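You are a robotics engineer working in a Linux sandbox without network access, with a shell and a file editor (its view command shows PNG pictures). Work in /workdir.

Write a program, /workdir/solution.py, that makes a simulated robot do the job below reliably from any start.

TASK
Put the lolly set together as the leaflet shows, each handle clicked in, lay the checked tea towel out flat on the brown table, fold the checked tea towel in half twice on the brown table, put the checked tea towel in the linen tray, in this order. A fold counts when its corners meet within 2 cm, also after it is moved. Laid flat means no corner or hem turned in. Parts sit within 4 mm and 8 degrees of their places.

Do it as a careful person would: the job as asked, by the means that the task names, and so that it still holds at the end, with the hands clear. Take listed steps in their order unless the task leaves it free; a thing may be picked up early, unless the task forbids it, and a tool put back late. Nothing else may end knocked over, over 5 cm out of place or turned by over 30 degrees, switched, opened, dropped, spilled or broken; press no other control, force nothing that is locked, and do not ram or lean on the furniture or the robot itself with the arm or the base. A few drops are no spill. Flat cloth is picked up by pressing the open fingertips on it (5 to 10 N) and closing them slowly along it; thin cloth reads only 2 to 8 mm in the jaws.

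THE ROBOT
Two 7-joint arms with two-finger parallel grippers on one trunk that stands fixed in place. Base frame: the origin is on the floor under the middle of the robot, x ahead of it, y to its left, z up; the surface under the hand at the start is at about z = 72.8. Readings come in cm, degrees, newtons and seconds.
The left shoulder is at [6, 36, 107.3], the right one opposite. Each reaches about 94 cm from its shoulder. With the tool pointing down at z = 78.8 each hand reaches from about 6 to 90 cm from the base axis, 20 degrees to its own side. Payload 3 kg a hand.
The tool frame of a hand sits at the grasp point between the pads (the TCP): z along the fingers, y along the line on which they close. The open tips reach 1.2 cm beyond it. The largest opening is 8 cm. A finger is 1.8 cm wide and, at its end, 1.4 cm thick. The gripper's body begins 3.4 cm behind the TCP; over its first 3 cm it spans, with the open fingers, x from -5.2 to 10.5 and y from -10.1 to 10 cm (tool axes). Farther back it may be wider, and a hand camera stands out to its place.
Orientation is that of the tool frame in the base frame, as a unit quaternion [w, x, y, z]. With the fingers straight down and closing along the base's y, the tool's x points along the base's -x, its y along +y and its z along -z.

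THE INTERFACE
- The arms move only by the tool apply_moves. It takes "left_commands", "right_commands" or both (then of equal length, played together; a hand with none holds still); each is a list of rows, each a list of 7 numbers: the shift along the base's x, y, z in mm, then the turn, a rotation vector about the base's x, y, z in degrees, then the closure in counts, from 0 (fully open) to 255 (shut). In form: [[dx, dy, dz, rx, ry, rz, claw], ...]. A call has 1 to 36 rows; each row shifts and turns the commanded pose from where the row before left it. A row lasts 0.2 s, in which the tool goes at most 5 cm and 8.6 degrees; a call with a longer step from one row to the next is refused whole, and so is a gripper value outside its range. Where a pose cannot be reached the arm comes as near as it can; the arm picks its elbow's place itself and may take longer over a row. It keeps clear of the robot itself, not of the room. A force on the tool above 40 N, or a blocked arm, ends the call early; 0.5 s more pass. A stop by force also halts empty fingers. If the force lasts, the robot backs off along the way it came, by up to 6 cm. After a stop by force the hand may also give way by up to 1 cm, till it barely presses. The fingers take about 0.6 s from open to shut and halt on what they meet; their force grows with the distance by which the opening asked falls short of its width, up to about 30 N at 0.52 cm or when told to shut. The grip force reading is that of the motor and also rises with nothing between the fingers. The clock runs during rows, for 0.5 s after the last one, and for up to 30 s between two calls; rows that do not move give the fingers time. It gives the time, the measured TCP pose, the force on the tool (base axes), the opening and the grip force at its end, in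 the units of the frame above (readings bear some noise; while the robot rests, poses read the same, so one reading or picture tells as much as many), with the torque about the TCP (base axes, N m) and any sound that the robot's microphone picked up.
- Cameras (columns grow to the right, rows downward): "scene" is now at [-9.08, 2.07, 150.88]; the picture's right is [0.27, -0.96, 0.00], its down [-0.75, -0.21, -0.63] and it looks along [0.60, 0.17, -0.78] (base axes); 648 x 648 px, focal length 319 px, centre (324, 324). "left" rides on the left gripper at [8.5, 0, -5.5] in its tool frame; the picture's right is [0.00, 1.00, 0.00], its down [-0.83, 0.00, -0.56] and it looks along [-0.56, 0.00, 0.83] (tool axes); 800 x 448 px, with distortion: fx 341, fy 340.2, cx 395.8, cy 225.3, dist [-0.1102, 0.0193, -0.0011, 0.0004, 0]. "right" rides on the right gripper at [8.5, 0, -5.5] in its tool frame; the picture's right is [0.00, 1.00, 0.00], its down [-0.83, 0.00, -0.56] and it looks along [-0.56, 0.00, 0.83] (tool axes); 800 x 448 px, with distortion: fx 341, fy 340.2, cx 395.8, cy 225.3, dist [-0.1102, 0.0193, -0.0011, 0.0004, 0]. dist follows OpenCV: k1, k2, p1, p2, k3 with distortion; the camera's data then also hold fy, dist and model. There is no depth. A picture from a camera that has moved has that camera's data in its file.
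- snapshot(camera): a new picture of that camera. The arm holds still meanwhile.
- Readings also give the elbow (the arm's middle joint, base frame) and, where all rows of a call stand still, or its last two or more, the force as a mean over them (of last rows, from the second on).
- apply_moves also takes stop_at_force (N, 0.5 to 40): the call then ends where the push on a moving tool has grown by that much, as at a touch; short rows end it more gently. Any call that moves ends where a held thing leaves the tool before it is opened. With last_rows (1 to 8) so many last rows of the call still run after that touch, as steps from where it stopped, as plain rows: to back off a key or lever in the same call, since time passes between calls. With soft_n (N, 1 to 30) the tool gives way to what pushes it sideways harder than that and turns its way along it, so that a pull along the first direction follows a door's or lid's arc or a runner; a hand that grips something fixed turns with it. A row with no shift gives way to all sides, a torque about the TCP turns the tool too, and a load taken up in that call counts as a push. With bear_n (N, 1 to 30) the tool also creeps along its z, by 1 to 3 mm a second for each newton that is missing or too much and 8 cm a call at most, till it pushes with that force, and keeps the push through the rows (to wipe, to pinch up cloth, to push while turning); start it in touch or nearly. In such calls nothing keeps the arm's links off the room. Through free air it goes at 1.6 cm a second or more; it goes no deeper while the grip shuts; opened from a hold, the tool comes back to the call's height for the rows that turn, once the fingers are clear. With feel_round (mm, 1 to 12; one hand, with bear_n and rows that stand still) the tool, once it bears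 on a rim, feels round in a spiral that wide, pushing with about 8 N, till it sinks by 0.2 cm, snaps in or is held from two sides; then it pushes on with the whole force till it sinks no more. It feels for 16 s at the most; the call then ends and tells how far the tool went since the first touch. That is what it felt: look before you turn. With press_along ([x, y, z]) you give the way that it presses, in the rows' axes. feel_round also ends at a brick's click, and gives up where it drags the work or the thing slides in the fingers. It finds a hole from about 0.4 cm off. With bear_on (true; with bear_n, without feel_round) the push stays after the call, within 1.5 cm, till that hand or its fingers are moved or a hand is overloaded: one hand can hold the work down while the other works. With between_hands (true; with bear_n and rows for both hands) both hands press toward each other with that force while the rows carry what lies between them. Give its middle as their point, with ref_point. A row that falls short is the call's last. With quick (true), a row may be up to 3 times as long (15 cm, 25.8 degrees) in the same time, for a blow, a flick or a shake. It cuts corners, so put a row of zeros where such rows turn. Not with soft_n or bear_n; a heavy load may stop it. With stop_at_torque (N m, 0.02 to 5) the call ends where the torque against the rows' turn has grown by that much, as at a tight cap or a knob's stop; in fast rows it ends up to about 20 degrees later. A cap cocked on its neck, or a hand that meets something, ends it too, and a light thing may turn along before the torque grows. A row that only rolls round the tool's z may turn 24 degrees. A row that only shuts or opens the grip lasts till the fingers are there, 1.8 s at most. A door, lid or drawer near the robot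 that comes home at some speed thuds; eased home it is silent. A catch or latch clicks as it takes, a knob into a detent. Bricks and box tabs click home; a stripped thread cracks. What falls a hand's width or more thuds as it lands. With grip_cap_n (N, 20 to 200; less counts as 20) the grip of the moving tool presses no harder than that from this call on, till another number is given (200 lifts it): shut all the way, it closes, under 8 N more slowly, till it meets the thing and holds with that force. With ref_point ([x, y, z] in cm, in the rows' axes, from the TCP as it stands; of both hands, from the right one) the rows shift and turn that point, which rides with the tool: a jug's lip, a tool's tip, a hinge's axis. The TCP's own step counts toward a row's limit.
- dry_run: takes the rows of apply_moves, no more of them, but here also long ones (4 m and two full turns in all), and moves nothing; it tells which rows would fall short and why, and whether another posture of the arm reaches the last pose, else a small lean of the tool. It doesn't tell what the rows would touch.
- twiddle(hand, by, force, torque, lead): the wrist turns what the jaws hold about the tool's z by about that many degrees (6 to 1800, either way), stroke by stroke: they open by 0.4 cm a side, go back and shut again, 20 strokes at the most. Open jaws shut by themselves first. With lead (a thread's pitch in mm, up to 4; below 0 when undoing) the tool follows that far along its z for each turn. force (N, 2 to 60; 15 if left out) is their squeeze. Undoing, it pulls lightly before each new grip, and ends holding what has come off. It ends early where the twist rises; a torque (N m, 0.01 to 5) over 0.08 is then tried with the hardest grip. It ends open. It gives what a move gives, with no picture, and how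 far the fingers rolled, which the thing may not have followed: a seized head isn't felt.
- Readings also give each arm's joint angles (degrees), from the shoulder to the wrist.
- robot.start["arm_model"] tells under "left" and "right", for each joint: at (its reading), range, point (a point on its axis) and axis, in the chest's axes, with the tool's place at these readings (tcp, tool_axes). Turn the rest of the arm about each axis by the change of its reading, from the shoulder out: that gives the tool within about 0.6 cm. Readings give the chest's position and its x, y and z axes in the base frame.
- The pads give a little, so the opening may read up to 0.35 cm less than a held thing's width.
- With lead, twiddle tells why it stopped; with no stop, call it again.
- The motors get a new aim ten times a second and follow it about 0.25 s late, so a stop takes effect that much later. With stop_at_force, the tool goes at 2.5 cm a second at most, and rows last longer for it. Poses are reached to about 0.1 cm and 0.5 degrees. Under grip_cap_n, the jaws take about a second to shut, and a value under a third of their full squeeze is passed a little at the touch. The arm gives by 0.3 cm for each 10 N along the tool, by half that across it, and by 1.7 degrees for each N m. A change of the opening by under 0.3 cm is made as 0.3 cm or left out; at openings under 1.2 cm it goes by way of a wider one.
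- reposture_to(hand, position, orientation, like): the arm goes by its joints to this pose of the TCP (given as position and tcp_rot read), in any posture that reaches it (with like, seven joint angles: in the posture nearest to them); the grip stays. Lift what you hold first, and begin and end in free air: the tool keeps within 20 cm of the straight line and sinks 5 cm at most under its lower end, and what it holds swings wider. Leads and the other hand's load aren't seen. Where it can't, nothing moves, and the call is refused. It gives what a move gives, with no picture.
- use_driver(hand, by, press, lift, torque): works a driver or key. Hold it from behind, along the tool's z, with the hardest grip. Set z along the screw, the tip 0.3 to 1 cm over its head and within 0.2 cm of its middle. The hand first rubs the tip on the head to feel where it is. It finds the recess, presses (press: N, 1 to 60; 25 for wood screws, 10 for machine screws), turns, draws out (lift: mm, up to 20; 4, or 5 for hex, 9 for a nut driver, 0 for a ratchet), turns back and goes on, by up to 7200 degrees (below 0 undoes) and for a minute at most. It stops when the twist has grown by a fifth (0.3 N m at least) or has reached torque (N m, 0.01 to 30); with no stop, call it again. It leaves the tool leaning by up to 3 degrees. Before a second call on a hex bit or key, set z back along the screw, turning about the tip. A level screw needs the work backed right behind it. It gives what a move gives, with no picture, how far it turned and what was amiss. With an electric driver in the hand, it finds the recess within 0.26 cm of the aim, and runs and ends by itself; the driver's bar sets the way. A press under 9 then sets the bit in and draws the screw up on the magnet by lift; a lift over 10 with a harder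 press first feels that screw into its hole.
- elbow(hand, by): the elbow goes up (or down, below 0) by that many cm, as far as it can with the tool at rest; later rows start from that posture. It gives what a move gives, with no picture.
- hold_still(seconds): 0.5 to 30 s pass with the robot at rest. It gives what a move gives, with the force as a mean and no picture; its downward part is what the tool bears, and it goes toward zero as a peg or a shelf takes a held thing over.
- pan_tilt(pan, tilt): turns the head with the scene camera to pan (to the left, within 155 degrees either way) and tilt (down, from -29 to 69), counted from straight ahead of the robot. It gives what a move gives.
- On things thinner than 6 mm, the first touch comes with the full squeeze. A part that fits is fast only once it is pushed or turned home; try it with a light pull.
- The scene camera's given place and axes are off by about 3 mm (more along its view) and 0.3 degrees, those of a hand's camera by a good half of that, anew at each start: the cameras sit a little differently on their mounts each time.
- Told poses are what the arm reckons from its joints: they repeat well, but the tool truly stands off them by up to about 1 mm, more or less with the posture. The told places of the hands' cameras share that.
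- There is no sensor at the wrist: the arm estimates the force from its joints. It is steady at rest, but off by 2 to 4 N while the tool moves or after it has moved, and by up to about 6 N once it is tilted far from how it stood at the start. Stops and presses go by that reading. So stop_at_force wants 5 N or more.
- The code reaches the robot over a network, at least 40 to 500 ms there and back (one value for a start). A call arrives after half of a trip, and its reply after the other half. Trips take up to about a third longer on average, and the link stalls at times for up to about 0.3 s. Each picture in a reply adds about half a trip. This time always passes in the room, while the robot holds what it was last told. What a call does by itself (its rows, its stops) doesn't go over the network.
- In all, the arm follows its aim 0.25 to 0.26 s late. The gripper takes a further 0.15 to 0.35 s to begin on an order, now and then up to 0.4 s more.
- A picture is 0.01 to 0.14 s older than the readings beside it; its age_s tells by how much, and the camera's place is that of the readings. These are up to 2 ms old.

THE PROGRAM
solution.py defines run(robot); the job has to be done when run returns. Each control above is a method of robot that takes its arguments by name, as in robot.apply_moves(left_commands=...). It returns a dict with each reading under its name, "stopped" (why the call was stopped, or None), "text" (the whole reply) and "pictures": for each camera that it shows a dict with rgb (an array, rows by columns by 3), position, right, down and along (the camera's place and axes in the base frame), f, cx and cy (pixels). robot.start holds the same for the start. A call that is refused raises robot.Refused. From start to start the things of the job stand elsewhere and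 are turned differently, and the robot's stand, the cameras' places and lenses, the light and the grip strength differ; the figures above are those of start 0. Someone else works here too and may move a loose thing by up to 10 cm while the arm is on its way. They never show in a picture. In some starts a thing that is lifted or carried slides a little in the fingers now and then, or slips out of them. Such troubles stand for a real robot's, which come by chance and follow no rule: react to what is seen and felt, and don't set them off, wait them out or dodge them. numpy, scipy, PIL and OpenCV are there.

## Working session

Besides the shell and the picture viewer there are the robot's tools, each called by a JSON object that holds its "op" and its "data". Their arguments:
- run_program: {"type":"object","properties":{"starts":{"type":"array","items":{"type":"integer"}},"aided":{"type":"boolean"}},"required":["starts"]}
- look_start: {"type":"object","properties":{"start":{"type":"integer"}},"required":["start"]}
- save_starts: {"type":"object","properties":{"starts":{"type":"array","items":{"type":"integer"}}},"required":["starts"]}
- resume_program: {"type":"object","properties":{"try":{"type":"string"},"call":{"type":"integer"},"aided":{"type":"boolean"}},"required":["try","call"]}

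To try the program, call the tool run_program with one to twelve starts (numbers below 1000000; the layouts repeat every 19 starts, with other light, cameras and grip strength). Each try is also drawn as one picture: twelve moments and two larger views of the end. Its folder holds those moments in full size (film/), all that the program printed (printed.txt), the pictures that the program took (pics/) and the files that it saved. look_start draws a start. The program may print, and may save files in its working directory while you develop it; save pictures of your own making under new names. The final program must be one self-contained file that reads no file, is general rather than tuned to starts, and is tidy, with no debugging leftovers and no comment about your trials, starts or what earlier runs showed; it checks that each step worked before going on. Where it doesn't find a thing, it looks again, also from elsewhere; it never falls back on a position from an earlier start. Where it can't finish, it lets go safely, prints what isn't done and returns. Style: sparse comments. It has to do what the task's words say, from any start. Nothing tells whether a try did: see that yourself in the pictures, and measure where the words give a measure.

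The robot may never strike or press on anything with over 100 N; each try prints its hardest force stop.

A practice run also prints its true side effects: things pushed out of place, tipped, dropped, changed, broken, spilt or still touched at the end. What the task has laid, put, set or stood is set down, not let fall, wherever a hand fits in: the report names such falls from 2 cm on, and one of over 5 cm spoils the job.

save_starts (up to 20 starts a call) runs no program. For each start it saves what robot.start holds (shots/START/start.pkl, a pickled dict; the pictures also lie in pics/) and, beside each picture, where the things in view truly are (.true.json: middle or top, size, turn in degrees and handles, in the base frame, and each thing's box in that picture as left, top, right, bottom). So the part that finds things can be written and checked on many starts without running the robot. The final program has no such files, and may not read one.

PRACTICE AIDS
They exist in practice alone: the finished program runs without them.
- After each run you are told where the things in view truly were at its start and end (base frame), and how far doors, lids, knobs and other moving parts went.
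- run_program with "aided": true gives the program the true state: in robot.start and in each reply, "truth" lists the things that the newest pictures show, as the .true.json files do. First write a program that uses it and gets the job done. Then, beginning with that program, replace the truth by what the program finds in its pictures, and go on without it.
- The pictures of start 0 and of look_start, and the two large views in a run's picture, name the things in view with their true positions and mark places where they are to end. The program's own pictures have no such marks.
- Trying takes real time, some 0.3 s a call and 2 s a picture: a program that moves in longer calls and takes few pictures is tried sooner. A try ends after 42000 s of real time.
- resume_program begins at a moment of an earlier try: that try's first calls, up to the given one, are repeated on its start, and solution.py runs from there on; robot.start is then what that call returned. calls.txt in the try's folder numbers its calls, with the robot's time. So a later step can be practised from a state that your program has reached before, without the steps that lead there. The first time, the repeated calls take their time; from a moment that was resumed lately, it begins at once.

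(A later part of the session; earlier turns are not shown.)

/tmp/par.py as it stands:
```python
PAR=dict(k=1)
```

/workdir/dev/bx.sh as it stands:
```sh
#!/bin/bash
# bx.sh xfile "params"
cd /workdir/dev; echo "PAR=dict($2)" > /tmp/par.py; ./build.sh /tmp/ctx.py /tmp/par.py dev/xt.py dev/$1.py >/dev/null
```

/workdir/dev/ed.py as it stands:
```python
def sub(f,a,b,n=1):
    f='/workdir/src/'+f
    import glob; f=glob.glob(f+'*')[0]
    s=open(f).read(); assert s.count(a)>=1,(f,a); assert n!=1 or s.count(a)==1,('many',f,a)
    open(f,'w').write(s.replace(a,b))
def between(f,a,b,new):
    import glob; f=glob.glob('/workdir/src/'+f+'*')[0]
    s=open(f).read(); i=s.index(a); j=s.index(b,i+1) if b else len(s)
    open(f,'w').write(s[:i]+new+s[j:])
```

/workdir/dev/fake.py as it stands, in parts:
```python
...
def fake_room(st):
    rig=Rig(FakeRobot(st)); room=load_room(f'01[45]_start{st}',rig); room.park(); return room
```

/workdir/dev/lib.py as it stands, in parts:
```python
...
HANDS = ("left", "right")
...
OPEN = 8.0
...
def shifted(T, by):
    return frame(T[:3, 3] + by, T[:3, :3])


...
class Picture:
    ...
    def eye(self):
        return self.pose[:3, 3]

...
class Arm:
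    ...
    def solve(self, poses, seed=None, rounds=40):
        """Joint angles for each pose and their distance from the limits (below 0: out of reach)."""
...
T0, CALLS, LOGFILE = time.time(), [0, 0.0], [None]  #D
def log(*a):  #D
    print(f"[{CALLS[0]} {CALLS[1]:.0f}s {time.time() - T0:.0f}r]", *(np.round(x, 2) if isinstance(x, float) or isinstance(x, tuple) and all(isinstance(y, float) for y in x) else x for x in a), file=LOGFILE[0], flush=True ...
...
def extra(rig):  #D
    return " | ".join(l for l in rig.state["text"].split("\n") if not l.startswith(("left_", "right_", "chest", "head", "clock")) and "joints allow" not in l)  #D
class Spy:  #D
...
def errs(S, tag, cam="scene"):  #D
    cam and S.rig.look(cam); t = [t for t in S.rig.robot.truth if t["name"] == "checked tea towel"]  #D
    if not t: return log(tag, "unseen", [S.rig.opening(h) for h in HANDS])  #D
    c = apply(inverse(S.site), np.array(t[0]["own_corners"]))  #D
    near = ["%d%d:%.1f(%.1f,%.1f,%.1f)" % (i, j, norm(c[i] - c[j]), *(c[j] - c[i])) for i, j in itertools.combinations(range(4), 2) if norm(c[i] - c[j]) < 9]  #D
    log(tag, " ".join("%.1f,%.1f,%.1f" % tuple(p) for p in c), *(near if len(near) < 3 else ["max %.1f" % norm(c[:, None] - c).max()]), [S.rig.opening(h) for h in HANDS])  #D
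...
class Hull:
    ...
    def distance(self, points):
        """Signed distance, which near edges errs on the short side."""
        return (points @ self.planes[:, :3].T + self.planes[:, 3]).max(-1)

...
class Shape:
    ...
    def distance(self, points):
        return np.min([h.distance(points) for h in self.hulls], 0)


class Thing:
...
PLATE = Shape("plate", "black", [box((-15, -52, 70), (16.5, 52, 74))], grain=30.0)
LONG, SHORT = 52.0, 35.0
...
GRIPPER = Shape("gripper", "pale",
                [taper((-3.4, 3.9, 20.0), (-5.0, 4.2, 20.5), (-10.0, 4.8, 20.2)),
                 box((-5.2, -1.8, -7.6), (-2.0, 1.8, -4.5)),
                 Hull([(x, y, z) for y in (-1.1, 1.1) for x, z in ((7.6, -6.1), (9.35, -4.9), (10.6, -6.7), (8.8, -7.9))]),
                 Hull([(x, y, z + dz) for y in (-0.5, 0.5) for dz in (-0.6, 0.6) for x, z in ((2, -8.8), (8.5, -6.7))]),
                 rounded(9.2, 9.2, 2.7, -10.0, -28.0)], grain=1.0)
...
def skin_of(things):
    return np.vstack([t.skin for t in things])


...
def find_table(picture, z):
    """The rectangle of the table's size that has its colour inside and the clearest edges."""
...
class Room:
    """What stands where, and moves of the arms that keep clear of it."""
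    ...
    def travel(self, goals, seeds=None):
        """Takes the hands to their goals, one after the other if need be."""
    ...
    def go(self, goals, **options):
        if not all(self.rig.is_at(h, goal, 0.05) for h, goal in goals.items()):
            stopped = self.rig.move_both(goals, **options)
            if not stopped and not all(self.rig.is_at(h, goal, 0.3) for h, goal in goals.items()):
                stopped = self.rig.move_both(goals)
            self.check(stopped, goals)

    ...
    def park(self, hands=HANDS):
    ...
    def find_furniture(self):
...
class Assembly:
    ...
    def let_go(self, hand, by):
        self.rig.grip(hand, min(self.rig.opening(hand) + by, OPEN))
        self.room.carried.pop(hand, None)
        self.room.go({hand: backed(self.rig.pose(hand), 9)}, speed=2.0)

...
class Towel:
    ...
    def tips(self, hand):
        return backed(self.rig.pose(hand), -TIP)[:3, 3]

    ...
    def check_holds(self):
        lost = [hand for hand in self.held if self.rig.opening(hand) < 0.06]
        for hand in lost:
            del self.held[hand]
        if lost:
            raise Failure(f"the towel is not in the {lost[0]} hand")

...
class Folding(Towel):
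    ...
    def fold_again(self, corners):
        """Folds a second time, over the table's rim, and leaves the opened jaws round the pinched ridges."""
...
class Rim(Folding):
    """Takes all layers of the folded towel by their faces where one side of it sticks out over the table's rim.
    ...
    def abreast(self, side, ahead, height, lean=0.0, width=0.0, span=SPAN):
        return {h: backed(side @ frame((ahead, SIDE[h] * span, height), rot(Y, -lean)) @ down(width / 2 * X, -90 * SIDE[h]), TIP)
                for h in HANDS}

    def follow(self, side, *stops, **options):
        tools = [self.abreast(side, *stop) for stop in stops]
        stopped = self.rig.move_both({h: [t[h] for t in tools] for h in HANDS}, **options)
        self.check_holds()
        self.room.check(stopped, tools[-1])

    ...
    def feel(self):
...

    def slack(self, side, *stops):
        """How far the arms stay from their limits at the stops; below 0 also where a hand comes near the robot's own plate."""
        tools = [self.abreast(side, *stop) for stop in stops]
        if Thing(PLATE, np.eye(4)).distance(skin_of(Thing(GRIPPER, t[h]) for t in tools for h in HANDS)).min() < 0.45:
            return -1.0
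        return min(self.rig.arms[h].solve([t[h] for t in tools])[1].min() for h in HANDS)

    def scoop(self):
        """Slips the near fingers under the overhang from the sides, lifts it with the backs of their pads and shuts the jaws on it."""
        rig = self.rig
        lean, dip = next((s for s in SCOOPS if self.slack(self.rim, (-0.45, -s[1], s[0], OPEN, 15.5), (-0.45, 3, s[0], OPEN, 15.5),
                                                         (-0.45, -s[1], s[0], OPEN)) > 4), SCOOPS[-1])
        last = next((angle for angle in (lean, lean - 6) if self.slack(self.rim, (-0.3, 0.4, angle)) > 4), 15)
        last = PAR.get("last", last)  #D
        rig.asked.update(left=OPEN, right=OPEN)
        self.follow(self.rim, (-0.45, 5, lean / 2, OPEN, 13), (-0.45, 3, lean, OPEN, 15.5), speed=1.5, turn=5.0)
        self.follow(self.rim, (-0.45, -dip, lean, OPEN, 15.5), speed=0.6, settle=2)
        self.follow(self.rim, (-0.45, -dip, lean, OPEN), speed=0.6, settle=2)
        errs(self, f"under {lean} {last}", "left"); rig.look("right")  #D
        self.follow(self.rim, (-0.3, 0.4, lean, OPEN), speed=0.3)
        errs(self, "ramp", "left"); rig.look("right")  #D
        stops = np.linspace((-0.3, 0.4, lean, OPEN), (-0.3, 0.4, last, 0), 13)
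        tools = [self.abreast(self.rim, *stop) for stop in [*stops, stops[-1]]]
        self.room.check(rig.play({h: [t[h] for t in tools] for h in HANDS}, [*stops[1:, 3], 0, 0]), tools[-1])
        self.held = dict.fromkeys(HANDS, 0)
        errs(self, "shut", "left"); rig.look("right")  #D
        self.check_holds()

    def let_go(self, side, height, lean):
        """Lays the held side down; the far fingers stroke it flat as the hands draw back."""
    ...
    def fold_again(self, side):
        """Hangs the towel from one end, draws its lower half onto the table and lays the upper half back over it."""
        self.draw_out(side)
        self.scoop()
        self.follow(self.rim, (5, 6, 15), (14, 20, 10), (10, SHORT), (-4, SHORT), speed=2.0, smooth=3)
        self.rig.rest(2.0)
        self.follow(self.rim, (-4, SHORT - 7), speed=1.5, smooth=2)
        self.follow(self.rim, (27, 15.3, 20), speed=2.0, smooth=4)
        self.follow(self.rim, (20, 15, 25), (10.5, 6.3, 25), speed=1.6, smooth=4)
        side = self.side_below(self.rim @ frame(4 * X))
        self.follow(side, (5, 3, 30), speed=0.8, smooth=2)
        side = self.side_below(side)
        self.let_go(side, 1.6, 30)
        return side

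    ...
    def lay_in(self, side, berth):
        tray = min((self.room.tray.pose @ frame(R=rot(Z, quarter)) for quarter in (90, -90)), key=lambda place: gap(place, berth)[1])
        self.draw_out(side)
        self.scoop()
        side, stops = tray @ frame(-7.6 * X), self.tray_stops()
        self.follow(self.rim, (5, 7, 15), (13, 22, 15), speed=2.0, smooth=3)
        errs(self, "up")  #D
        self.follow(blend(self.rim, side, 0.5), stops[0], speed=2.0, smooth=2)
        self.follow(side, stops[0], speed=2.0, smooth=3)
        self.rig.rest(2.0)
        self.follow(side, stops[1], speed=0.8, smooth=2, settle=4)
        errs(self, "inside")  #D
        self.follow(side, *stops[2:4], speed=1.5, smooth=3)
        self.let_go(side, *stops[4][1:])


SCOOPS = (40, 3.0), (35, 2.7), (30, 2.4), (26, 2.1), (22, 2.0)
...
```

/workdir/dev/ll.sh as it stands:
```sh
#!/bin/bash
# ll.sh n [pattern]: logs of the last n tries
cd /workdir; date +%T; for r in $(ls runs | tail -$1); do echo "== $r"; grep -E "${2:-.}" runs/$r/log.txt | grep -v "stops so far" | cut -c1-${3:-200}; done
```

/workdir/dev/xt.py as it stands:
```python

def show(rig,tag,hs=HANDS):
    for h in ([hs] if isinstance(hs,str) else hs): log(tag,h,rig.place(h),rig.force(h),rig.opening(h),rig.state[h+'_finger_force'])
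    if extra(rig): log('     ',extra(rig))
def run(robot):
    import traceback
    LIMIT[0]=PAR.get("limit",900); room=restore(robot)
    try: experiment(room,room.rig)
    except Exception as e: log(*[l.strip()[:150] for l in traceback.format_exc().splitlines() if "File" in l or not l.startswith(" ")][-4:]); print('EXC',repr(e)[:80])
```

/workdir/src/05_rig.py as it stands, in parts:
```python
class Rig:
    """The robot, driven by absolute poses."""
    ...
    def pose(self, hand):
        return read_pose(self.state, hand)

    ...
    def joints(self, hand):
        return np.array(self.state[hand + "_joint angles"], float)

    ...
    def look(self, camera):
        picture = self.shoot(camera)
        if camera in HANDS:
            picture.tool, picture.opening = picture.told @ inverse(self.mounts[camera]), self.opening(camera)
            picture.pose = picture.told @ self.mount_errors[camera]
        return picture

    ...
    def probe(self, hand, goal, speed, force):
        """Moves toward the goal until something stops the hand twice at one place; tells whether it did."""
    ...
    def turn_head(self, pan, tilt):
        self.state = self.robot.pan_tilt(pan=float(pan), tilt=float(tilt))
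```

```bash
cd /workdir/dev; ./ll.sh 1
```

```text
10:30:58
== 081_start13
[6 1135s 7r] tray shares [0.   0.94]
[6 1135s 7r] tray [48.91 42.14 73.14] -83.69 [(None, -174.0)]
[7 1135s 8r] start 13.4,22.5,0.2 -19.2,8.5,0.1 -19.6,7.7,0.2 13.3,21.9,-0.0 0.52 tcp
[16 1156s 21r] felt 0.05 0.21 [39.4   2.56 73.14]
[27 1181s 80r] at rim 33.5,13.4,0.2 -2.0,13.1,-0.1 -2.6,12.5,-0.4 33.2,12.8,-0.0 03:0.7(-0.3,-0.6,-0.2) 12:1.0(-0.7,-0.6,-0.3) [0.0, 0.0]
[29 1185s 82r] clock: 1185.4
left_position: [39.99, 18.23, 78.88]
left_tcp_rot: [0.198, 0.638, 0.709, 0.226]
left_wrist_force: [2.4, -1.3, 1.3]
left_wrist_torque: [0.07, 0.42, 0.2]
left_gripper_width: 8.01
left_finger_force: 0.0
left_joint angles: [46.2, 14.8, -16.6, 151.7, -130.0, 21.7, 75.2]
left_elbow: [18.6, 26.31, 135.81]
right_position: [43.44, -12.61, 79.5]
right_tcp_rot: [-0.222, 0.712, -0.636, 0.199]
right_wrist_force: [-3.1, 0.9, 0.6]
right_wrist_torque: [0.0, -0.33, 0.18]
right_gripper_width: 8.01
right_finger_force: 0.0
right_joint angles: [88.1, 38.7, -45.8, 158.7, -2.3, -32.5, -39.1]
right_elbow: [12.7, -12.0, 128.4]
right hand out of reach, approached as far as the arm can: row 1 (row 1: joint 6 at its end (1 is at the shoulder); short by 0.7 cm and 0.0 degrees)
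left joints allow a turn about the tool's z of: [340.0, -40.0]
right joints allow a turn about the tool's z of: [180.0, -180.0]
chest position: [0.01, -0.01, 107.3]
chest axes: [[1.0, 0.0, 0.0001], [0.0, 1.0, 0.0], [-0.0001, 0.0, 1.0]]
head pan, tilt: [10.0, 57.9]
[29 1185s 82r] File "solution.py", line 2507, in scoop File "solution.py", line 2457, in follow File "solution.py", line 1154, in check <run_path>.Failure: a hand did not get to its goal
```

```bash
cd /workdir/dev; cat > m21.py <<'E'
from fake import *
lib.LOGFILE[0]=open('/dev/null','w')
for st in map(int,sys.argv[1:]):
    room=fake_room(st); S=Rim(room); R=S.rim; rig=room.rig
    for h in HANDS[1:]:
        arm=rig.arms[h]
        for stop in ((2,5,0,0),(-.45,3,20,8,15.5),(-.45,3,35,8,15.5),(-.45,-2.7,35,8,15.5),(-.45,-2.7,35,8),(-.3,.4,35),(5,6,15),(14,20,10),(10,35),(-4,35),(-4,28),(27,15,20),(10,6,25),(6,1.6,30),(3,8,30)):
            T=S.abreast(R,*stop)[h]; q0,s0=arm.solve(T)
            seeds=np.array([q0[0]*[1,1,0,1,0,0,1]+[0,0,0,0,q5,20,q0[0][4]-q5] for q5 in (-150,-100,-50,0,50,100,150)])
            q,s=arm.solve([T]*len(seeds),seeds,120); out=[]
            for a,b in zip(q,s):
                if b>=0 and all(np.abs(a-o[0]).max()>15 for o in out): out.append((a,b))
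            print(st,h,stop,q0[0].round().astype(int),int(s0[0]),'|',*[f'{a.round().astype(int)}{b:.0f}' for a,b in out])
E
python3 m21.py 13 9 | tr -s ' '
```

```text
13 right (2, 5, 0, 0) [ 38 20 0 144 0 17 -58] 30 | [ 38 20 0 144 0 17 -58]30
13 right (-0.45, 3, 20, 8, 15.5) [ 62 25 -23 155 8 -14 -62] 19 | [ 23 22 1 140 -103 6 30]34 [ 53 25 -8 152 40 -15 -90]18 [ 68 29 -20 136 114 -5 -159]28
13 right (-0.45, 3, 35, 8, 15.5) [ 29 18 2 144 -134 20 66] 30 | [ 29 18 2 144 -134 20 66]30 [ 113 51 -56 141 142 13 -162]22
13 right (-0.45, -2.7, 35, 8, 15.5) [ 29 28 3 140 -141 26 74] 23 | [ 29 28 3 140 -141 26 74]23 [ 116 68 -53 138 144 22 -150]20
13 right (-0.45, -2.7, 35, 8) [ 36 30 2 136 -131 25 70] 33 | [ 36 30 2 136 -131 25 70]33 [ 113 63 -49 131 142 12 -150]22
13 right (-0.3, 0.4, 35) [ 39 27 1 141 -130 26 72] 33 | [ 39 27 2 141 -130 26 72]33 [ 120 63 -50 136 140 13 -144]24
13 right (5, 6, 15) [ 41 21 -9 143 -47 4 -17] 31 | [ 67 38 -37 116 -145 -24 92]9 [ 36 21 -6 142 -52 6 -14]32 [ 55 22 -20 146 -23 1 -36]28 [ 32 34 17 118 133 -26 -188]7
13 right (14, 20, 10) [ 32 10 0 130 -8 32 -57] 44 | [ 32 10 0 130 -8 32 -57]44
13 right (10, 35) [ 33 -4 0 120 0 64 -63] 54 | [ 33 -4 0 120 0 64 -63]54
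13 right (-4, 35) [ 42 -25 0 141 0 64 -54] 33 | [ 42 -25 0 141 0 64 -54]33
13 right (-4, 28) [ 42 -20 0 148 0 52 -54] 26 | [ 42 -20 0 148 0 52 -54]26
13 right (27, 15, 20) [ 29 30 -2 111 -17 22 -54] 54 | [ 29 30 -2 111 -17 22 -54]55
13 right (10, 6, 25) [ 69 31 -38 140 -33 -9 -23] 23 | [ 69 39 -41 116 -134 -15 81]18 [ 30 26 -2 131 -90 8 21]41 [ 68 31 -23 140 37 -9 -84]24 [ 45 34 4 123 104 -19 -155]14
13 right (6, 1.6, 30) [ 71 39 -24 146 18 -24 -60] 9 | [ 31 29 2 132 -121 16 55]42 [ 61 37 -11 144 36 -26 -79]7 [ 91 48 -39 125 137 2 -166]27
13 right (3, 8, 30) [ 33 16 0 142 -109 14 44] 32 | [ 33 16 0 142 -109 14 44]32 [ 67 25 -11 149 58 -22 -97]11 [ 99 35 -42 134 127 -3 -157]30
9 right (2, 5, 0, 0) [ 51 10 0 167 0 3 -38] 7 | [ 73 27 -30 139 -142 -22 99]11 [ 47 11 2 167 -6 3 -34]7 [ 31 27 27 138 145 -21 -180]12
9 right (-0.45, 3, 20, 8, 15.5) [ 37 12 1 160 -121 15 69] 13 | [ 37 12 0 160 -121 15 69]14 [ 70 22 -4 173 38 -28 -59]1 [ 118 32 -44 155 139 3 -149]19
9 right (-0.45, 3, 35, 8, 15.5) [ 50 8 0 166 -122 31 81] 8 | [ 50 8 0 166 -122 31 81]8 [ 149 54 -49 159 138 9 -118]15
9 right (-0.45, -2.7, 35, 8, 15.5) [ 53 23 0 160 -130 36 93] 14 | [ 53 23 -1 160 -130 36 93]14 [ 150 68 -41 154 142 16 -110]14
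9 right (-0.45, -2.7, 35, 8) [ 58 24 0 154 -120 34 88] 19 | [ 57 24 0 154 -120 34 88]20 [104 46 -19 162 43 -33 -36]0 [ 144 65 -42 147 132 9 -106]20
9 right (-0.3, 0.4, 35) [ 63 22 -1 157 -115 34 88] 16 | [ 63 22 -1 157 -115 34 88]17 [112 44 -18 163 50 -30 -36]3 [ 147 60 -40 149 130 5 -101]17
9 right (5, 6, 15) [ 39 11 -1 157 -92 9 40] 16 | [ 39 11 -1 157 -92 9 40]17 [ 92 19 -22 161 68 -8 -85]13 [ 68 20 2 153 98 -15 -118]18
9 right (14, 20, 10) [ 38 -12 0 158 -14 27 -39] 16 | [ 38 -12 0 158 -14 27 -39]16
9 right (10, 35) [ 41 -30 0 146 0 63 -48] 27 | [ 41 -30 0 146 0 63 -48]28
9 right (-4, 35) [ 60 -49 0 159 0 70 -29] 15 | [ 60 -49 0 159 0 70 -29]15
9 right (-4, 28) [ 60 -44 0 167 0 57 -29] 7 | [ 60 -44 0 167 0 57 -29]7
9 right (27, 15, 20) [ 28 11 -2 142 -43 13 -22] 32 | [ 28 11 -2 142 -43 13 -22]32 [ 23 27 18 113 138 -32 -196]1
9 right (10, 6, 25) [ 38 14 0 152 -109 16 56] 22 | [ 38 14 0 152 -109 16 56]22 [ 73 24 -8 159 58 -23 -80]10 [ 111 35 -42 145 127 -2 -141]29
9 right (6, 1.6, 30) [ 48 21 0 152 -121 26 78] 21 | [ 47 21 0 152 -121 26 78]22 [ 87 37 -14 162 42 -32 -52]1 [ 132 55 -46 147 132 9 -122]27
9 right (3, 8, 30) [ 51 4 0 162 -104 24 63] 11 | [ 51 4 0 162 -104 24 63]12 [ 94 22 -11 164 73 -27 -77]6 [ 138 37 -49 155 119 -3 -114]19
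```

```bash
cd /workdir/dev; cat > e.py <<'E'
from ed import *
sub('35','''        self.follow(self.rim, (-0.45, 5, lean / 2, OPEN, 13), (-0.45, 3, lean, OPEN, 15.5), speed=1.5, turn=5.0)
''','''        # Leaning high up takes the wrists round their straight posture.
        self.follow(self.rim, (12, 24, 15), (10, 22, lean, OPEN), (4, 8, lean, OPEN), (-0.45, 3, lean, OPEN, 15.5), speed=1.5, turn=4.0)
''')
sub('35','''        errs(self, "shut", "left"); rig.look("right")  #D
        self.check_holds()
''','''        errs(self, "shut", "left"); rig.look("right")  #D
        self.follow(self.rim, (5, 6, max(last, 25)), (14, 21, max(last, 25)), speed=1.5, smooth=3)
''')
sub('35','self.follow(self.rim, (5, 6, 15), (14, 20, 10), (10, SHORT), (-4, SHORT), speed=2.0, smooth=3)','self.follow(self.rim, (10, SHORT), (-4, SHORT), speed=2.0, turn=4.0, smooth=3)')
sub('35','''        self.follow(self.rim, (5, 7, 15), (13, 22, 15), speed=2.0, smooth=3)
''','')
sub('35','self.follow(self.rim, (20, 15, 25), (10.5, 6.3, 25), speed=1.6, smooth=4)','self.follow(self.rim, (20, 15, 30), (10.5, 6.3, 30), speed=1.4, smooth=4)')
E
python3 e.py; cat > x27.py <<'E'
def run(robot):
    import traceback
    global errs
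    robot = Spy(robot); room = Room(Rig(robot)); rig=room.rig; errs=lambda *a:0
    try:
        room.go({h: shifted(room.rig.pose(h), [-4, 0, 10]) for h in HANDS}); room.park(); room.find_furniture()
        rig.asked.update(left=0.,right=0.); S=Rim(room); room.travel(S.abreast(S.rim,4.5,6)); rig.probe('left',S.abreast(S.rim,4.5,-2)['left'],.2,6)
        room.table.pose=shifted(room.table.pose,(S.tips('left')[2]-room.z)*Z); room.go({h:shifted(rig.pose(h),6*Z) for h in HANDS}); room.park(); rig.turn_head(0,45); room.table=find_table(rig.look('scene'),room.z)
        S=Rim(room); S.feel(); rig.look=lambda *a:0; S.check_holds=lambda:0; S.side_below=lambda g:g
        S.draw_out=lambda side:(room.park(),rig.asked.update(left=0.,right=0.),room.travel(S.abreast(S.rim,8,6)),S.follow(S.rim,(8,1),(2.1,.6),(2.1,5.2)))
        f=S.follow; out=[]
        def fo(side,*a,**k):
            try: f(side,*a,**k)
            finally: out.append(f"{a[-1][1]:.0f}/{a[-1][2] if len(a[-1])>2 else 0}:"+','.join(f'{rig.joints(h)[4]/10:.0f}' for h in HANDS)+''.join(f'[{h[0]}{i+1}]' for h in HANDS for i in range(7) if min(rig.joints(h)[i]-rig.arms[h].low[i],rig.arms[h].high[i]-rig.joints(h)[i])<6))
        S.follow=fo
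        try: S.fold_again(None); room.park()
        finally: log('OUT',S.rim[0,3].round(1),*out)
    except Exception as e: log('OUT',repr(e),[f.name for f in traceback.extract_tb(e.__traceback__)],extra(rig)[:200]); print('EXC')
E
./bx.sh x27 ""
```

```text
(no output)
```

{"op": "run_program", "data": {"starts": [5,9,10,11,12,13,16,8], "aided": true}}

```text
start 5: the program ran to its end; ended at 123 s after 44 calls; force stops 0; side effects: none; picture: runs/082_start5/film.png
truly, at the start (base frame, cm): lolly stand middle [60.4, -19.5, 74.7], turned 81.0 degrees; filling funnel middle [35.9, -26.0, 75.3], turned -92.0 degrees; lolly mould middle [47.7, -21.2, 76.2], turned -92.0 degrees; lolly mould middle [43.5, -29.9, 76.2], turned -131.0 degrees; lolly mould middle [38.1, -48.9, 76.2], turned -92.0 degrees; lolly handle middle [42.8, -33.3, 74.2], turned -168.0 degrees; lolly handle middle [67.0, -39.0, 74.2], turned 25.0 degrees; lolly handle middle [59.2, -55.9, 74.2], turned 117.0 degrees; checked tea towel middle [52.1, 3.1, 74.8], its own corners [[42.5, 1.3, 72.7], [48.6, -10.2, 73.3], [64.3, 8.8, 72.7], [51.7, 16.6, 72.9]], 25% lying open; brown table top [66.9, -2.7, 72.6], turned -101.0 degrees; tray top [69.3, 44.1, 73.2], turned -117.0 degrees; drying block middle [56.3, -39.9, 74.1], turned -101.0 degrees; linen tray middle [69.3, 44.1, 74.4], turned -117.0 degrees; lolly set leaflet middle [83.8, -39.8, 85.9], turned -99.0 degrees
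truly, at the end (base frame, cm): lolly stand middle [60.4, -19.5, 74.7], turned 81.0 degrees; filling funnel middle [35.9, -26.0, 75.3], turned -92.0 degrees; lolly mould middle [47.7, -21.2, 76.2], turned -92.0 degrees; lolly mould middle [43.5, -29.9, 76.2], turned -131.0 degrees; lolly mould middle [38.1, -48.9, 76.2], turned -92.0 degrees; lolly handle middle [42.8, -33.3, 74.2], turned -168.0 degrees; lolly handle middle [67.0, -39.0, 74.2], turned 25.0 degrees; lolly handle middle [59.2, -55.9, 74.2], turned 117.0 degrees; checked tea towel middle [52.1, 3.1, 74.8], its own corners [[42.5, 1.3, 72.7], [48.6, -10.2, 73.3], [64.3, 8.8, 72.7], [51.7, 16.6, 72.9]], 25% lying open; brown table top [66.9, -2.7, 72.6], turned -101.0 degrees; tray top [69.3, 44.1, 73.2], turned -117.0 degrees

start 9: the program ran to its end; ended at 135 s after 44 calls; force stops 0; side effects: none; picture: runs/082_start9/film.png
truly, at the start (base frame, cm): 
truly, at the end (base frame, cm):

start 10: the program ran to its end; ended at 115 s after 39 calls; force stops 0; side effects: lm mould1 is still touched; picture: runs/082_start10/film.png
truly, at the start (base frame, cm): 
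truly, at the end (base frame, cm): lolly stand middle [78.2, -24.5, 75.0], turned 172.0 degrees; filling funnel middle [45.7, 8.1, 75.6], turned -59.0 degrees; lolly mould middle [61.8, -10.9, 76.5], turned -40.0 degrees; lolly mould middle [47.3, -12.3, 76.9], turned -76.0 degrees; lolly handle middle [79.1, -8.2, 74.8], turned 4.0 degrees; lolly handle middle [56.1, -3.7, 74.5], turned -161.0 degrees; lolly handle middle [82.0, 4.9, 74.5], turned 57.0 degrees; checked tea towel middle [51.7, 35.8, 75.2], its own corners [[43.2, 31.5, 73.0], [58.3, 26.2, 73.0], [59.0, 45.0, 73.0], [44.9, 45.8, 73.3]], 23% lying open; brown table top [69.4, 30.0, 72.9], turned -75.0 degrees; tray top [51.7, 74.7, 73.5], turned -60.0 degrees; drying block middle [70.1, -2.6, 74.4], turned -65.0 degrees
EXC

start 11: the program ran to its end; ended at 126 s after 44 calls; force stops 0; side effects: none; picture: runs/082_start11/film.png
truly, at the start (base frame, cm): 
truly, at the end (base frame, cm):

start 12: the program ran to its end; ended at 139 s after 45 calls; force stops 0; side effects: none; picture: runs/082_start12/film.png
truly, at the start (base frame, cm): lolly stand middle [54.6, -48.9, 75.2], turned -92.0 degrees; filling funnel middle [46.9, -25.6, 75.8], turned -81.0 degrees; lolly mould middle [54.1, -29.7, 76.7], turned -94.0 degrees; lolly mould middle [42.5, -43.4, 76.7], turned -106.0 degrees; lolly mould middle [40.8, -54.7, 76.7], turned -67.0 degrees; lolly handle middle [49.8, -66.2, 74.7], turned 57.0 degrees; lolly handle middle [68.7, -27.7, 74.7], turned 33.0 degrees; lolly handle middle [71.2, -66.3, 74.7], turned -37.0 degrees; checked tea towel middle [65.9, -8.3, 75.2], its own corners [[58.9, -14.6, 73.2], [69.7, -19.7, 76.4], [72.1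, 2.3, 73.2], [63.0, -4.1, 77.9]], 24% lying open; brown table top [78.6, -14.6, 73.1], turned -102.0 degrees; tray top [74.7, 31.3, 73.7], turned -121.0 degrees; drying block middle [67.5, -51.6, 74.6], turned -102.0 degrees; lolly set leaflet middle [93.2, -49.8, 86.3], turned -103.0 degrees
truly, at the end (base frame, cm): lolly stand middle [54.6, -48.9, 75.2], turned -92.0 degrees; filling funnel middle [46.9, -25.6, 75.8], turned -81.0 degrees; lolly mould middle [54.1, -29.7, 76.7], turned -94.0 degrees; lolly mould middle [42.5, -43.4, 76.7], turned -106.0 degrees; lolly mould middle [40.8, -54.7, 76.7], turned -67.0 degrees; lolly handle middle [49.8, -66.2, 74.7], turned 57.0 degrees; lolly handle middle [68.7, -27.7, 74.7], turned 33.0 degrees; lolly handle middle [71.2, -66.3, 74.7], turned -37.0 degrees; checked tea towel middle [65.9, -8.3, 75.2], its own corners [[58.9, -14.6, 73.2], [69.7, -19.7, 76.4], [72.1, 2.3, 73.2], [63.0, -4.1, 77.9]], 24% lying open; brown table top [78.6, -14.6, 73.1], turned -102.0 degrees; tray top [74.7, 31.3, 73.7], turned -121.0 degrees

start 13: the program ran to its end; ended at 125 s after 44 calls; force stops 0; side effects: none; picture: runs/082_start13/film.png
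truly, at the start (base frame, cm): lolly stand middle [63.2, -24.7, 75.1], turned -84.0 degrees; filling funnel middle [46.2, -9.8, 75.7], turned -95.0 degrees; lolly mould middle [55.9, -9.8, 76.6], turned -90.0 degrees; lolly mould middle [51.9, -18.6, 76.6], turned -96.0 degrees; lolly mould middle [50.9, -37.4, 76.6], turned -78.0 degrees; lolly handle middle [54.1, 0.1, 74.6], turned 65.0 degrees; lolly handle middle [62.6, -42.0, 74.6], turned 114.0 degrees; lolly handle middle [68.7, -7.9, 74.6], turned 146.0 degrees; checked tea towel middle [65.1, 17.1, 75.1], its own corners [[56.9, 12.7, 73.1], [64.3, 4.2, 74.3], [75.3, 28.1, 73.1], [60.7, 28.8, 73.2]], 25% lying open; brown table top [74.2, 15.3, 73.0], turned -84.0 degrees; tray top [60.6, 60.0, 73.6], turned -95.0 degrees; drying block middle [75.0, -23.3, 74.5], turned -84.0 degrees; lolly set leaflet middle [95.6, -16.6, 86.2], turned -72.0 degrees
truly, at the end (base frame, cm): lolly stand middle [63.2, -24.7, 75.1], turned -84.0 degrees; filling funnel middle [43.6, -11.6, 75.7], turned -72.0 degrees; lolly mould middle [55.9, -9.8, 76.6], turned -90.0 degrees; lolly mould middle [51.9, -18.6, 76.6], turned -96.0 degrees; lolly mould middle [50.9, -37.4, 76.6], turned -78.0 degrees; lolly handle middle [54.1, 0.1, 74.6], turned 65.0 degrees; lolly handle middle [62.6, -42.0, 74.6], turned 114.0 degrees; lolly handle middle [68.7, -7.9, 74.6], turned 146.0 degrees; checked tea towel middle [65.1, 17.1, 75.1], its own corners [[56.9, 12.7, 73.1], [64.3, 4.2, 74.3], [75.3, 28.1, 73.1], [60.7, 28.8, 73.2]], 25% lying open; brown table top [74.2, 15.3, 73.0], turned -84.0 degrees; tray top [60.6, 60.0, 73.6], turned -95.0 degrees

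start 16: the program ran to its end; ended at 139 s after 43 calls; force stops 0; side effects: none; picture: runs/082_start16/film.png
truly, at the start (base frame, cm): 
truly, at the end (base frame, cm):

start 8: the program ran to its end; ended at 128 s after 44 calls; force stops 0; side effects: none; picture: runs/082_start8/film.png
truly, at the start (base frame, cm): 
truly, at the end (base frame, cm):
```

```bash
cd /workdir/dev; ./ll.sh 8 OUT 400
```

```text
10:33:53
== 082_start10
[39 115s 84r] OUT 38.5 5/0:-0,-1 3/40:-12,-14 -3/40:-13,-15 -3/40:-12,-14 0/40:-12,-14 21/40:-9,-9 35/0:0,0 28/0:0,0 15/20:-3,-2 6/30:-11,-4 3/30:-12,-3 2/30:-12,-3
[39 115s 84r] OUT Failure('a hand did not get to its goal') ['run', 'fold_again', 'let_go', 'fo', 'follow', 'check'] 
== 082_start11
[44 126s 87r] OUT 33.8 5/0:-1,-1 3/40:-12,-14 -3/40:-13,-14 -3/40:-12,-14 0/40:-11,-13 21/40:-7,-9 35/0:1,0 28/0:1,0 15/20:-4,-2 6/30:-11,-5 3/30:-11,-5 2/30:-12,-4[r6] 2/30:-12,-4[r6] 9/30:-10,-5
== 082_start12
[45 139s 96r] OUT 43.6 5/0:-1,-1 3/40:-14,-13 -3/40:-15,-14 -3/40:-14,-13 0/40:-13,-12 21/40:-8,-9 35/0:0,0 28/0:0,0 15/20:-2,-3 6/30:-4,-11 3/30:-4,-12 2/30:-3,-12 2/30:-3,-12 9/30:-4,-10
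== 082_start13
[44 125s 90r] OUT 39.5 5/0:-1,-1 3/40:-13,-14 -3/40:-13,-14 -3/40:-13,-14 0/40:-12,-13 21/40:-9,-9 35/0:0,0 28/0:0,0 15/20:-3,-2 6/30:-11,-5 3/30:-12,-4 2/30:-12,-4 2/30:-12,-4 9/30:-10,-4
== 082_start16
[43 139s 94r] OUT 39.3 5/0:-1,-0 3/26:-6,-12[l6] -2/26:-4,-13[l6] -2/26:-4,-12 0/26:-4,-12 21/26:-3,-5 35/0:0,0 28/0:0,0 15/20:-1,-3 6/30:-2,-11 3/30:-2,-12 2/30:-2,-12 2/30:-2,-12 9/30:-2,-11
== 082_start5
[44 122s 88r] OUT 30.3 5/0:-1,-1 3/30:-13,-12 -2/30:-14,-13 -2/30:-13,-12 0/30:-12,-11 21/25:-4,-4 35/0:1,1 28/0:1,1 15/20:-3,-4 6/30:-12,-11 3/30:-13,-12 2/30:-13,-12 2/30:-13,-12 9/30:-11,-10
== 082_start8
[44 128s 97r] OUT 35.1 5/0:-1,-1 3/40:-13,-13 -3/40:-14,-14 -3/40:-13,-13 0/40:-13,-13 21/40:-9,-9 35/0:0,1 28/0:0,1 15/20:-3,-3 6/30:-12,-12 3/30:-12,-12 2/30:-13,-13 2/30:-13,-13 9/30:-11,-11
== 082_start9
[44 135s 96r] OUT 26.4 5/0:-1,-1 3/26:-12,-12 -2/26:-13,-13 -2/26:-12,-12 0/26:-12,-12 21/25:-4,-4 35/0:0,1 28/0:0,1 15/20:-4,-4 6/30:-11,-11 3/30:-12,-12 2/30:-12,-12 2/30:-12,-12 9/30:-10,-10
```

```bash
cd /workdir/dev; cat > e.py <<'E'
from ed import *
between('35','    def slack','    def scoop(','''    def clears_plate(self, *stop):
        bodies = [Thing(GRIPPER, tool) for tool in self.abreast(self.rim, *stop).values()]
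        return Thing(PLATE, np.eye(4)).distance(skin_of(bodies)).min() > 0.45

''')
between('35','        lean, dip = next(','        last = PAR','''        lean, dip = next((s for s in SCOOPS if self.clears_plate(-0.45, -s[1], s[0], OPEN, 15.5)), SCOOPS[-1])
        last = next((angle for angle in (lean, lean - 6) if self.clears_plate(-0.3, 0.4, angle)), 15)
''')
sub('35','(20, 15, 30), (10.5, 6.3, 30)','(20, 15, 25), (10.5, 6.3, 25)')
sub('35','(5, 3, 30)','(5, 3, 25)')
sub('35','self.let_go(side, 1.6, 30)','self.let_go(side, 1.6, 25)')
E
python3 e.py; ./bx.sh x25 "k=0"
```

```text
(no output)
```

{"op": "resume_program", "data": {"try": "074_start13", "call": 512, "aided": true}}

```text
start 13: the program ran to its end; ended at 1308 s after 87 calls; force stops 0; side effects: du towel is still touched; picture: runs/083_start13/film.png
truly, at the start (base frame, cm): lolly stand middle [63.2, -24.7, 75.1], turned -84.0 degrees; filling funnel middle [46.2, -9.8, 75.7], turned -95.0 degrees; lolly mould middle [55.9, -9.8, 76.6], turned -90.0 degrees; lolly mould middle [51.9, -18.6, 76.6], turned -96.0 degrees; lolly mould middle [50.9, -37.4, 76.6], turned -78.0 degrees; lolly handle middle [54.1, 0.1, 74.6], turned 65.0 degrees; lolly handle middle [62.6, -42.0, 74.6], turned 114.0 degrees; lolly handle middle [68.7, -7.9, 74.6], turned 146.0 degrees; checked tea towel middle [65.1, 17.1, 75.1], its own corners [[56.9, 12.7, 73.1], [64.3, 4.2, 74.3], [75.3, 28.1, 73.1], [60.7, 28.8, 73.2]], 25% lying open; brown table top [74.2, 15.3, 73.0], turned -84.0 degrees; tray top [60.6, 60.0, 73.6], turned -95.0 degrees; drying block middle [75.0, -23.3, 74.5], turned -84.0 degrees; lolly set leaflet middle [95.6, -16.6, 86.2], turned -72.0 degrees
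truly, at the end (base frame, cm): filling funnel middle [66.6, -34.2, 77.3], turned -95.0 degrees; checked tea towel middle [54.7, 43.0, 89.1], its own corners [[52.4, 54.5, 97.8], [53.0, 55.0, 97.8], [52.7, 54.5, 97.9], [52.7, 53.9, 98.0]], 6% lying open; brown table top [74.2, 15.3, 73.0], turned -84.0 degrees; tray top [49.1, 41.6, 73.6], turned -174.0 degrees; linen tray middle [49.1, 41.6, 74.7], turned -174.0 degrees
EXC Failure('a hand did not get to its goal')
```

```bash
cd /workdir/dev; ./ll.sh 1; ls ../runs/083*/pics | grep png | tr '\n' ' '; cat z.py
```

```text
10:41:31
== 083_start13
[6 1135s 6r] tray shares [0.   0.94]
[6 1135s 6r] tray [48.91 42.14 73.14] -83.69 [(None, -174.0)]
[7 1135s 7r] start 13.4,22.5,0.2 -19.2,8.5,0.1 -19.6,7.7,0.2 13.3,21.9,-0.0 0.52 tcp
[16 1156s 18r] felt 0.05 0.21 [39.4   2.56 73.14]
[27 1182s 66r] at rim 33.5,13.3,0.2 -2.1,13.3,-0.1 -2.6,12.6,-0.4 33.2,12.8,-0.0 03:0.6(-0.3,-0.5,-0.2) 12:0.9(-0.6,-0.6,-0.3) [0.0, 0.0]
[32 1197s 76r] under 40 40 33.5,13.3,0.2 -2.1,13.3,-0.1 -2.6,12.6,-0.4 33.2,12.8,-0.0 03:0.6(-0.3,-0.5,-0.2) 12:0.9(-0.6,-0.6,-0.3) [8.01, 8.01]
[35 1201s 85r] ramp 33.5,13.3,0.2 -1.4,12.9,2.4 -1.8,12.2,2.8 33.2,12.8,-0.0 03:0.6(-0.3,-0.5,-0.2) 12:0.9(-0.4,-0.7,0.4) [8.01, 8.01]
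[38 1205s 98r] shut 32.8,13.3,0.2 -1.6,12.7,2.8 -1.9,12.1,2.8 32.5,12.9,-0.0 03:0.6(-0.3,-0.5,-0.2) 12:0.6(-0.3,-0.6,0.0) [0.29, 0.29]
[47 1229s 174r] below [  2.94  13.06   2.78 -12.97] | 3.0,12.9,-0.0 9.7,12.7,8.7 9.3,12.3,8.8 2.9,12.3,0.3 03:0.7(-0.2,-0.6,0.3) 12:0.6(-0.4,-0.5,0.1) [0.29, 0.29]
[50 1232s 184r] below [  2.96  13.06   2.97 -12.95] | 3.0,12.9,-0.0 7.1,12.8,5.4 6.8,12.4,5.5 2.9,12.3,0.3 max 6.7 [0.29, 0.29]
[52 1234s 192r] down 1.9,12.7,-0.0 4.7,12.9,4.0 4.4,12.3,4.1 1.8,12.1,0.3 max 4.9 [0.29, 0.29]
[55 1239s 205r] let go 2.0,12.7,-0.0 2.6,13.0,0.5 2.2,12.6,0.7 1.8,12.1,0.2 max 1.3 [1.59, 1.59]
[60 1248s 210r] FOLD2 2.0,12.7,-0.0 2.6,13.0,0.5 2.2,12.6,0.7 1.8,12.1,0.2 max 1.3 [1.59, 1.59]
[69 1269s 256r] at rim -2.8,12.5,-1.6 -2.5,13.0,-0.5 -3.0,12.5,-0.5 -3.2,12.0,-1.1 max 1.4 [0.0, 0.0]
[74 1285s 269r] under 40 40 -2.8,12.5,-1.6 -2.5,13.0,-0.5 -3.0,12.5,-0.5 -3.2,12.0,-1.1 max 1.4 [8.01, 7.98]
[77 1288s 281r] ramp -2.7,12.2,3.0 -1.9,12.6,3.1 -2.2,12.1,3.4 -2.5,11.6,3.4 max 1.2 [8.01, 7.98]
[80 1292s 298r] shut -2.7,11.9,3.2 -2.2,12.3,3.6 -2.4,11.8,3.6 -2.6,11.2,3.6 max 1.1 [0.52, 0.57]
[83 1298s 321r] up 11.5,11.9,23.5 11.9,12.4,23.8 11.6,11.8,23.8 11.5,11.3,23.8 max 1.1 [0.44, 0.52]
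[87 1308s 361r] clock: 1307.9
left_position: [53.36, 53.18, 95.47]
left_tcp_rot: [0.085, 0.662, 0.738, 0.095]
left_wrist_force: [1.7, -1.4, 0.9]
left_wrist_torque: [0.02, 0.34, 0.31]
left_gripper_width: 0.44
left_finger_force: 26.1
left_joint angles: [-1.6, -2.0, -18.5, 145.0, 7.3, 22.9, -110.3]
left_elbow: [12.61, 38.79, 139.19]
right_position: [55.2, 31.66, 95.97]
right_tcp_rot: [-0.096, 0.738, -0.663, 0.087]
right_wrist_force: [-1.6, 2.0, 1.6]
right_wrist_torque: [0.04, -0.09, 0.18]
right_gripper_width: 0.52
right_finger_force: 4.4
right_joint angles: [51.8, 70.2, 17.3, 26.6, -28.6, 75.6, -34.5]
right_elbow: [24.11, -9.01, 110.59]
right hand out of reach, approached as far as the arm can: row 2 (row 2: the arm is stretched; short by 0.6 cm and 0.0 degrees)
left joints allow a turn about the tool's z of: [100.0, -230.0]
right joints allow a turn about the tool's z of: [160.0, -170.0]
chest position: [0.01, -0.02, 107.3]
chest axes: [[1.0, 0.0, 0.0001], [0.0, 1.0, 0.0001], [-0.0001, -0.0001, 1.0]]
head pan, tilt: [9.9, 58.1]
[87 1308s 361r] File "solution.py", line 2567, in lay_in File "solution.py", line 2457, in follow File "solution.py", line 1154, in check <run_path>.Failure: a hand did not get to its goal
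574_scene.png 575_scene.png 576_left.png 580_scene.png 581_scene.png 582_scene.png 601_left.png 607_left.png 608_right.png 610_left.png 611_right.png 613_left.png 614_right.png 621_left.png 622_right.png 624_left.png 625_right.png 627_left.png 630_left.png 631_right.png 635_scene.png 644_left.png 649_left.png 650_right.png 652_left.png 653_right.png 655_left.png 656_right.png 658_scene.png # z.py cols size run:n[,n..][:x,y,w,h] ...   crops of pictures
from tools import *
ims=[]; W=int(sys.argv[2])
for a in sys.argv[3:]:
    r,ns,b=(a+':').split(':')[:3]
    for n in ns.split(','):
        p=load(glob.glob(rundir(r+'*')+f'/pics/{int(n):03d}_*.png')[0])
        if b or p.camera!='scene':
            box=[int(v) for v in b.split(',')] if b else (200,100,400,320); im=View(p,box,W/box[2]).im
        else: im=around(p,[58,12,73],220,176,W/220).im
        cv2.putText(im,n,(4,14),0,.45,(0,255,255)); ims.append(im)
tile(ims,int(sys.argv[1]))
```

```bash
cd /workdir/dev; python3 z.py 4 400 083:607,610,613,621,627,630,631,635,644,649,652,655:100,0,600,448
```

```text
(no output)
```

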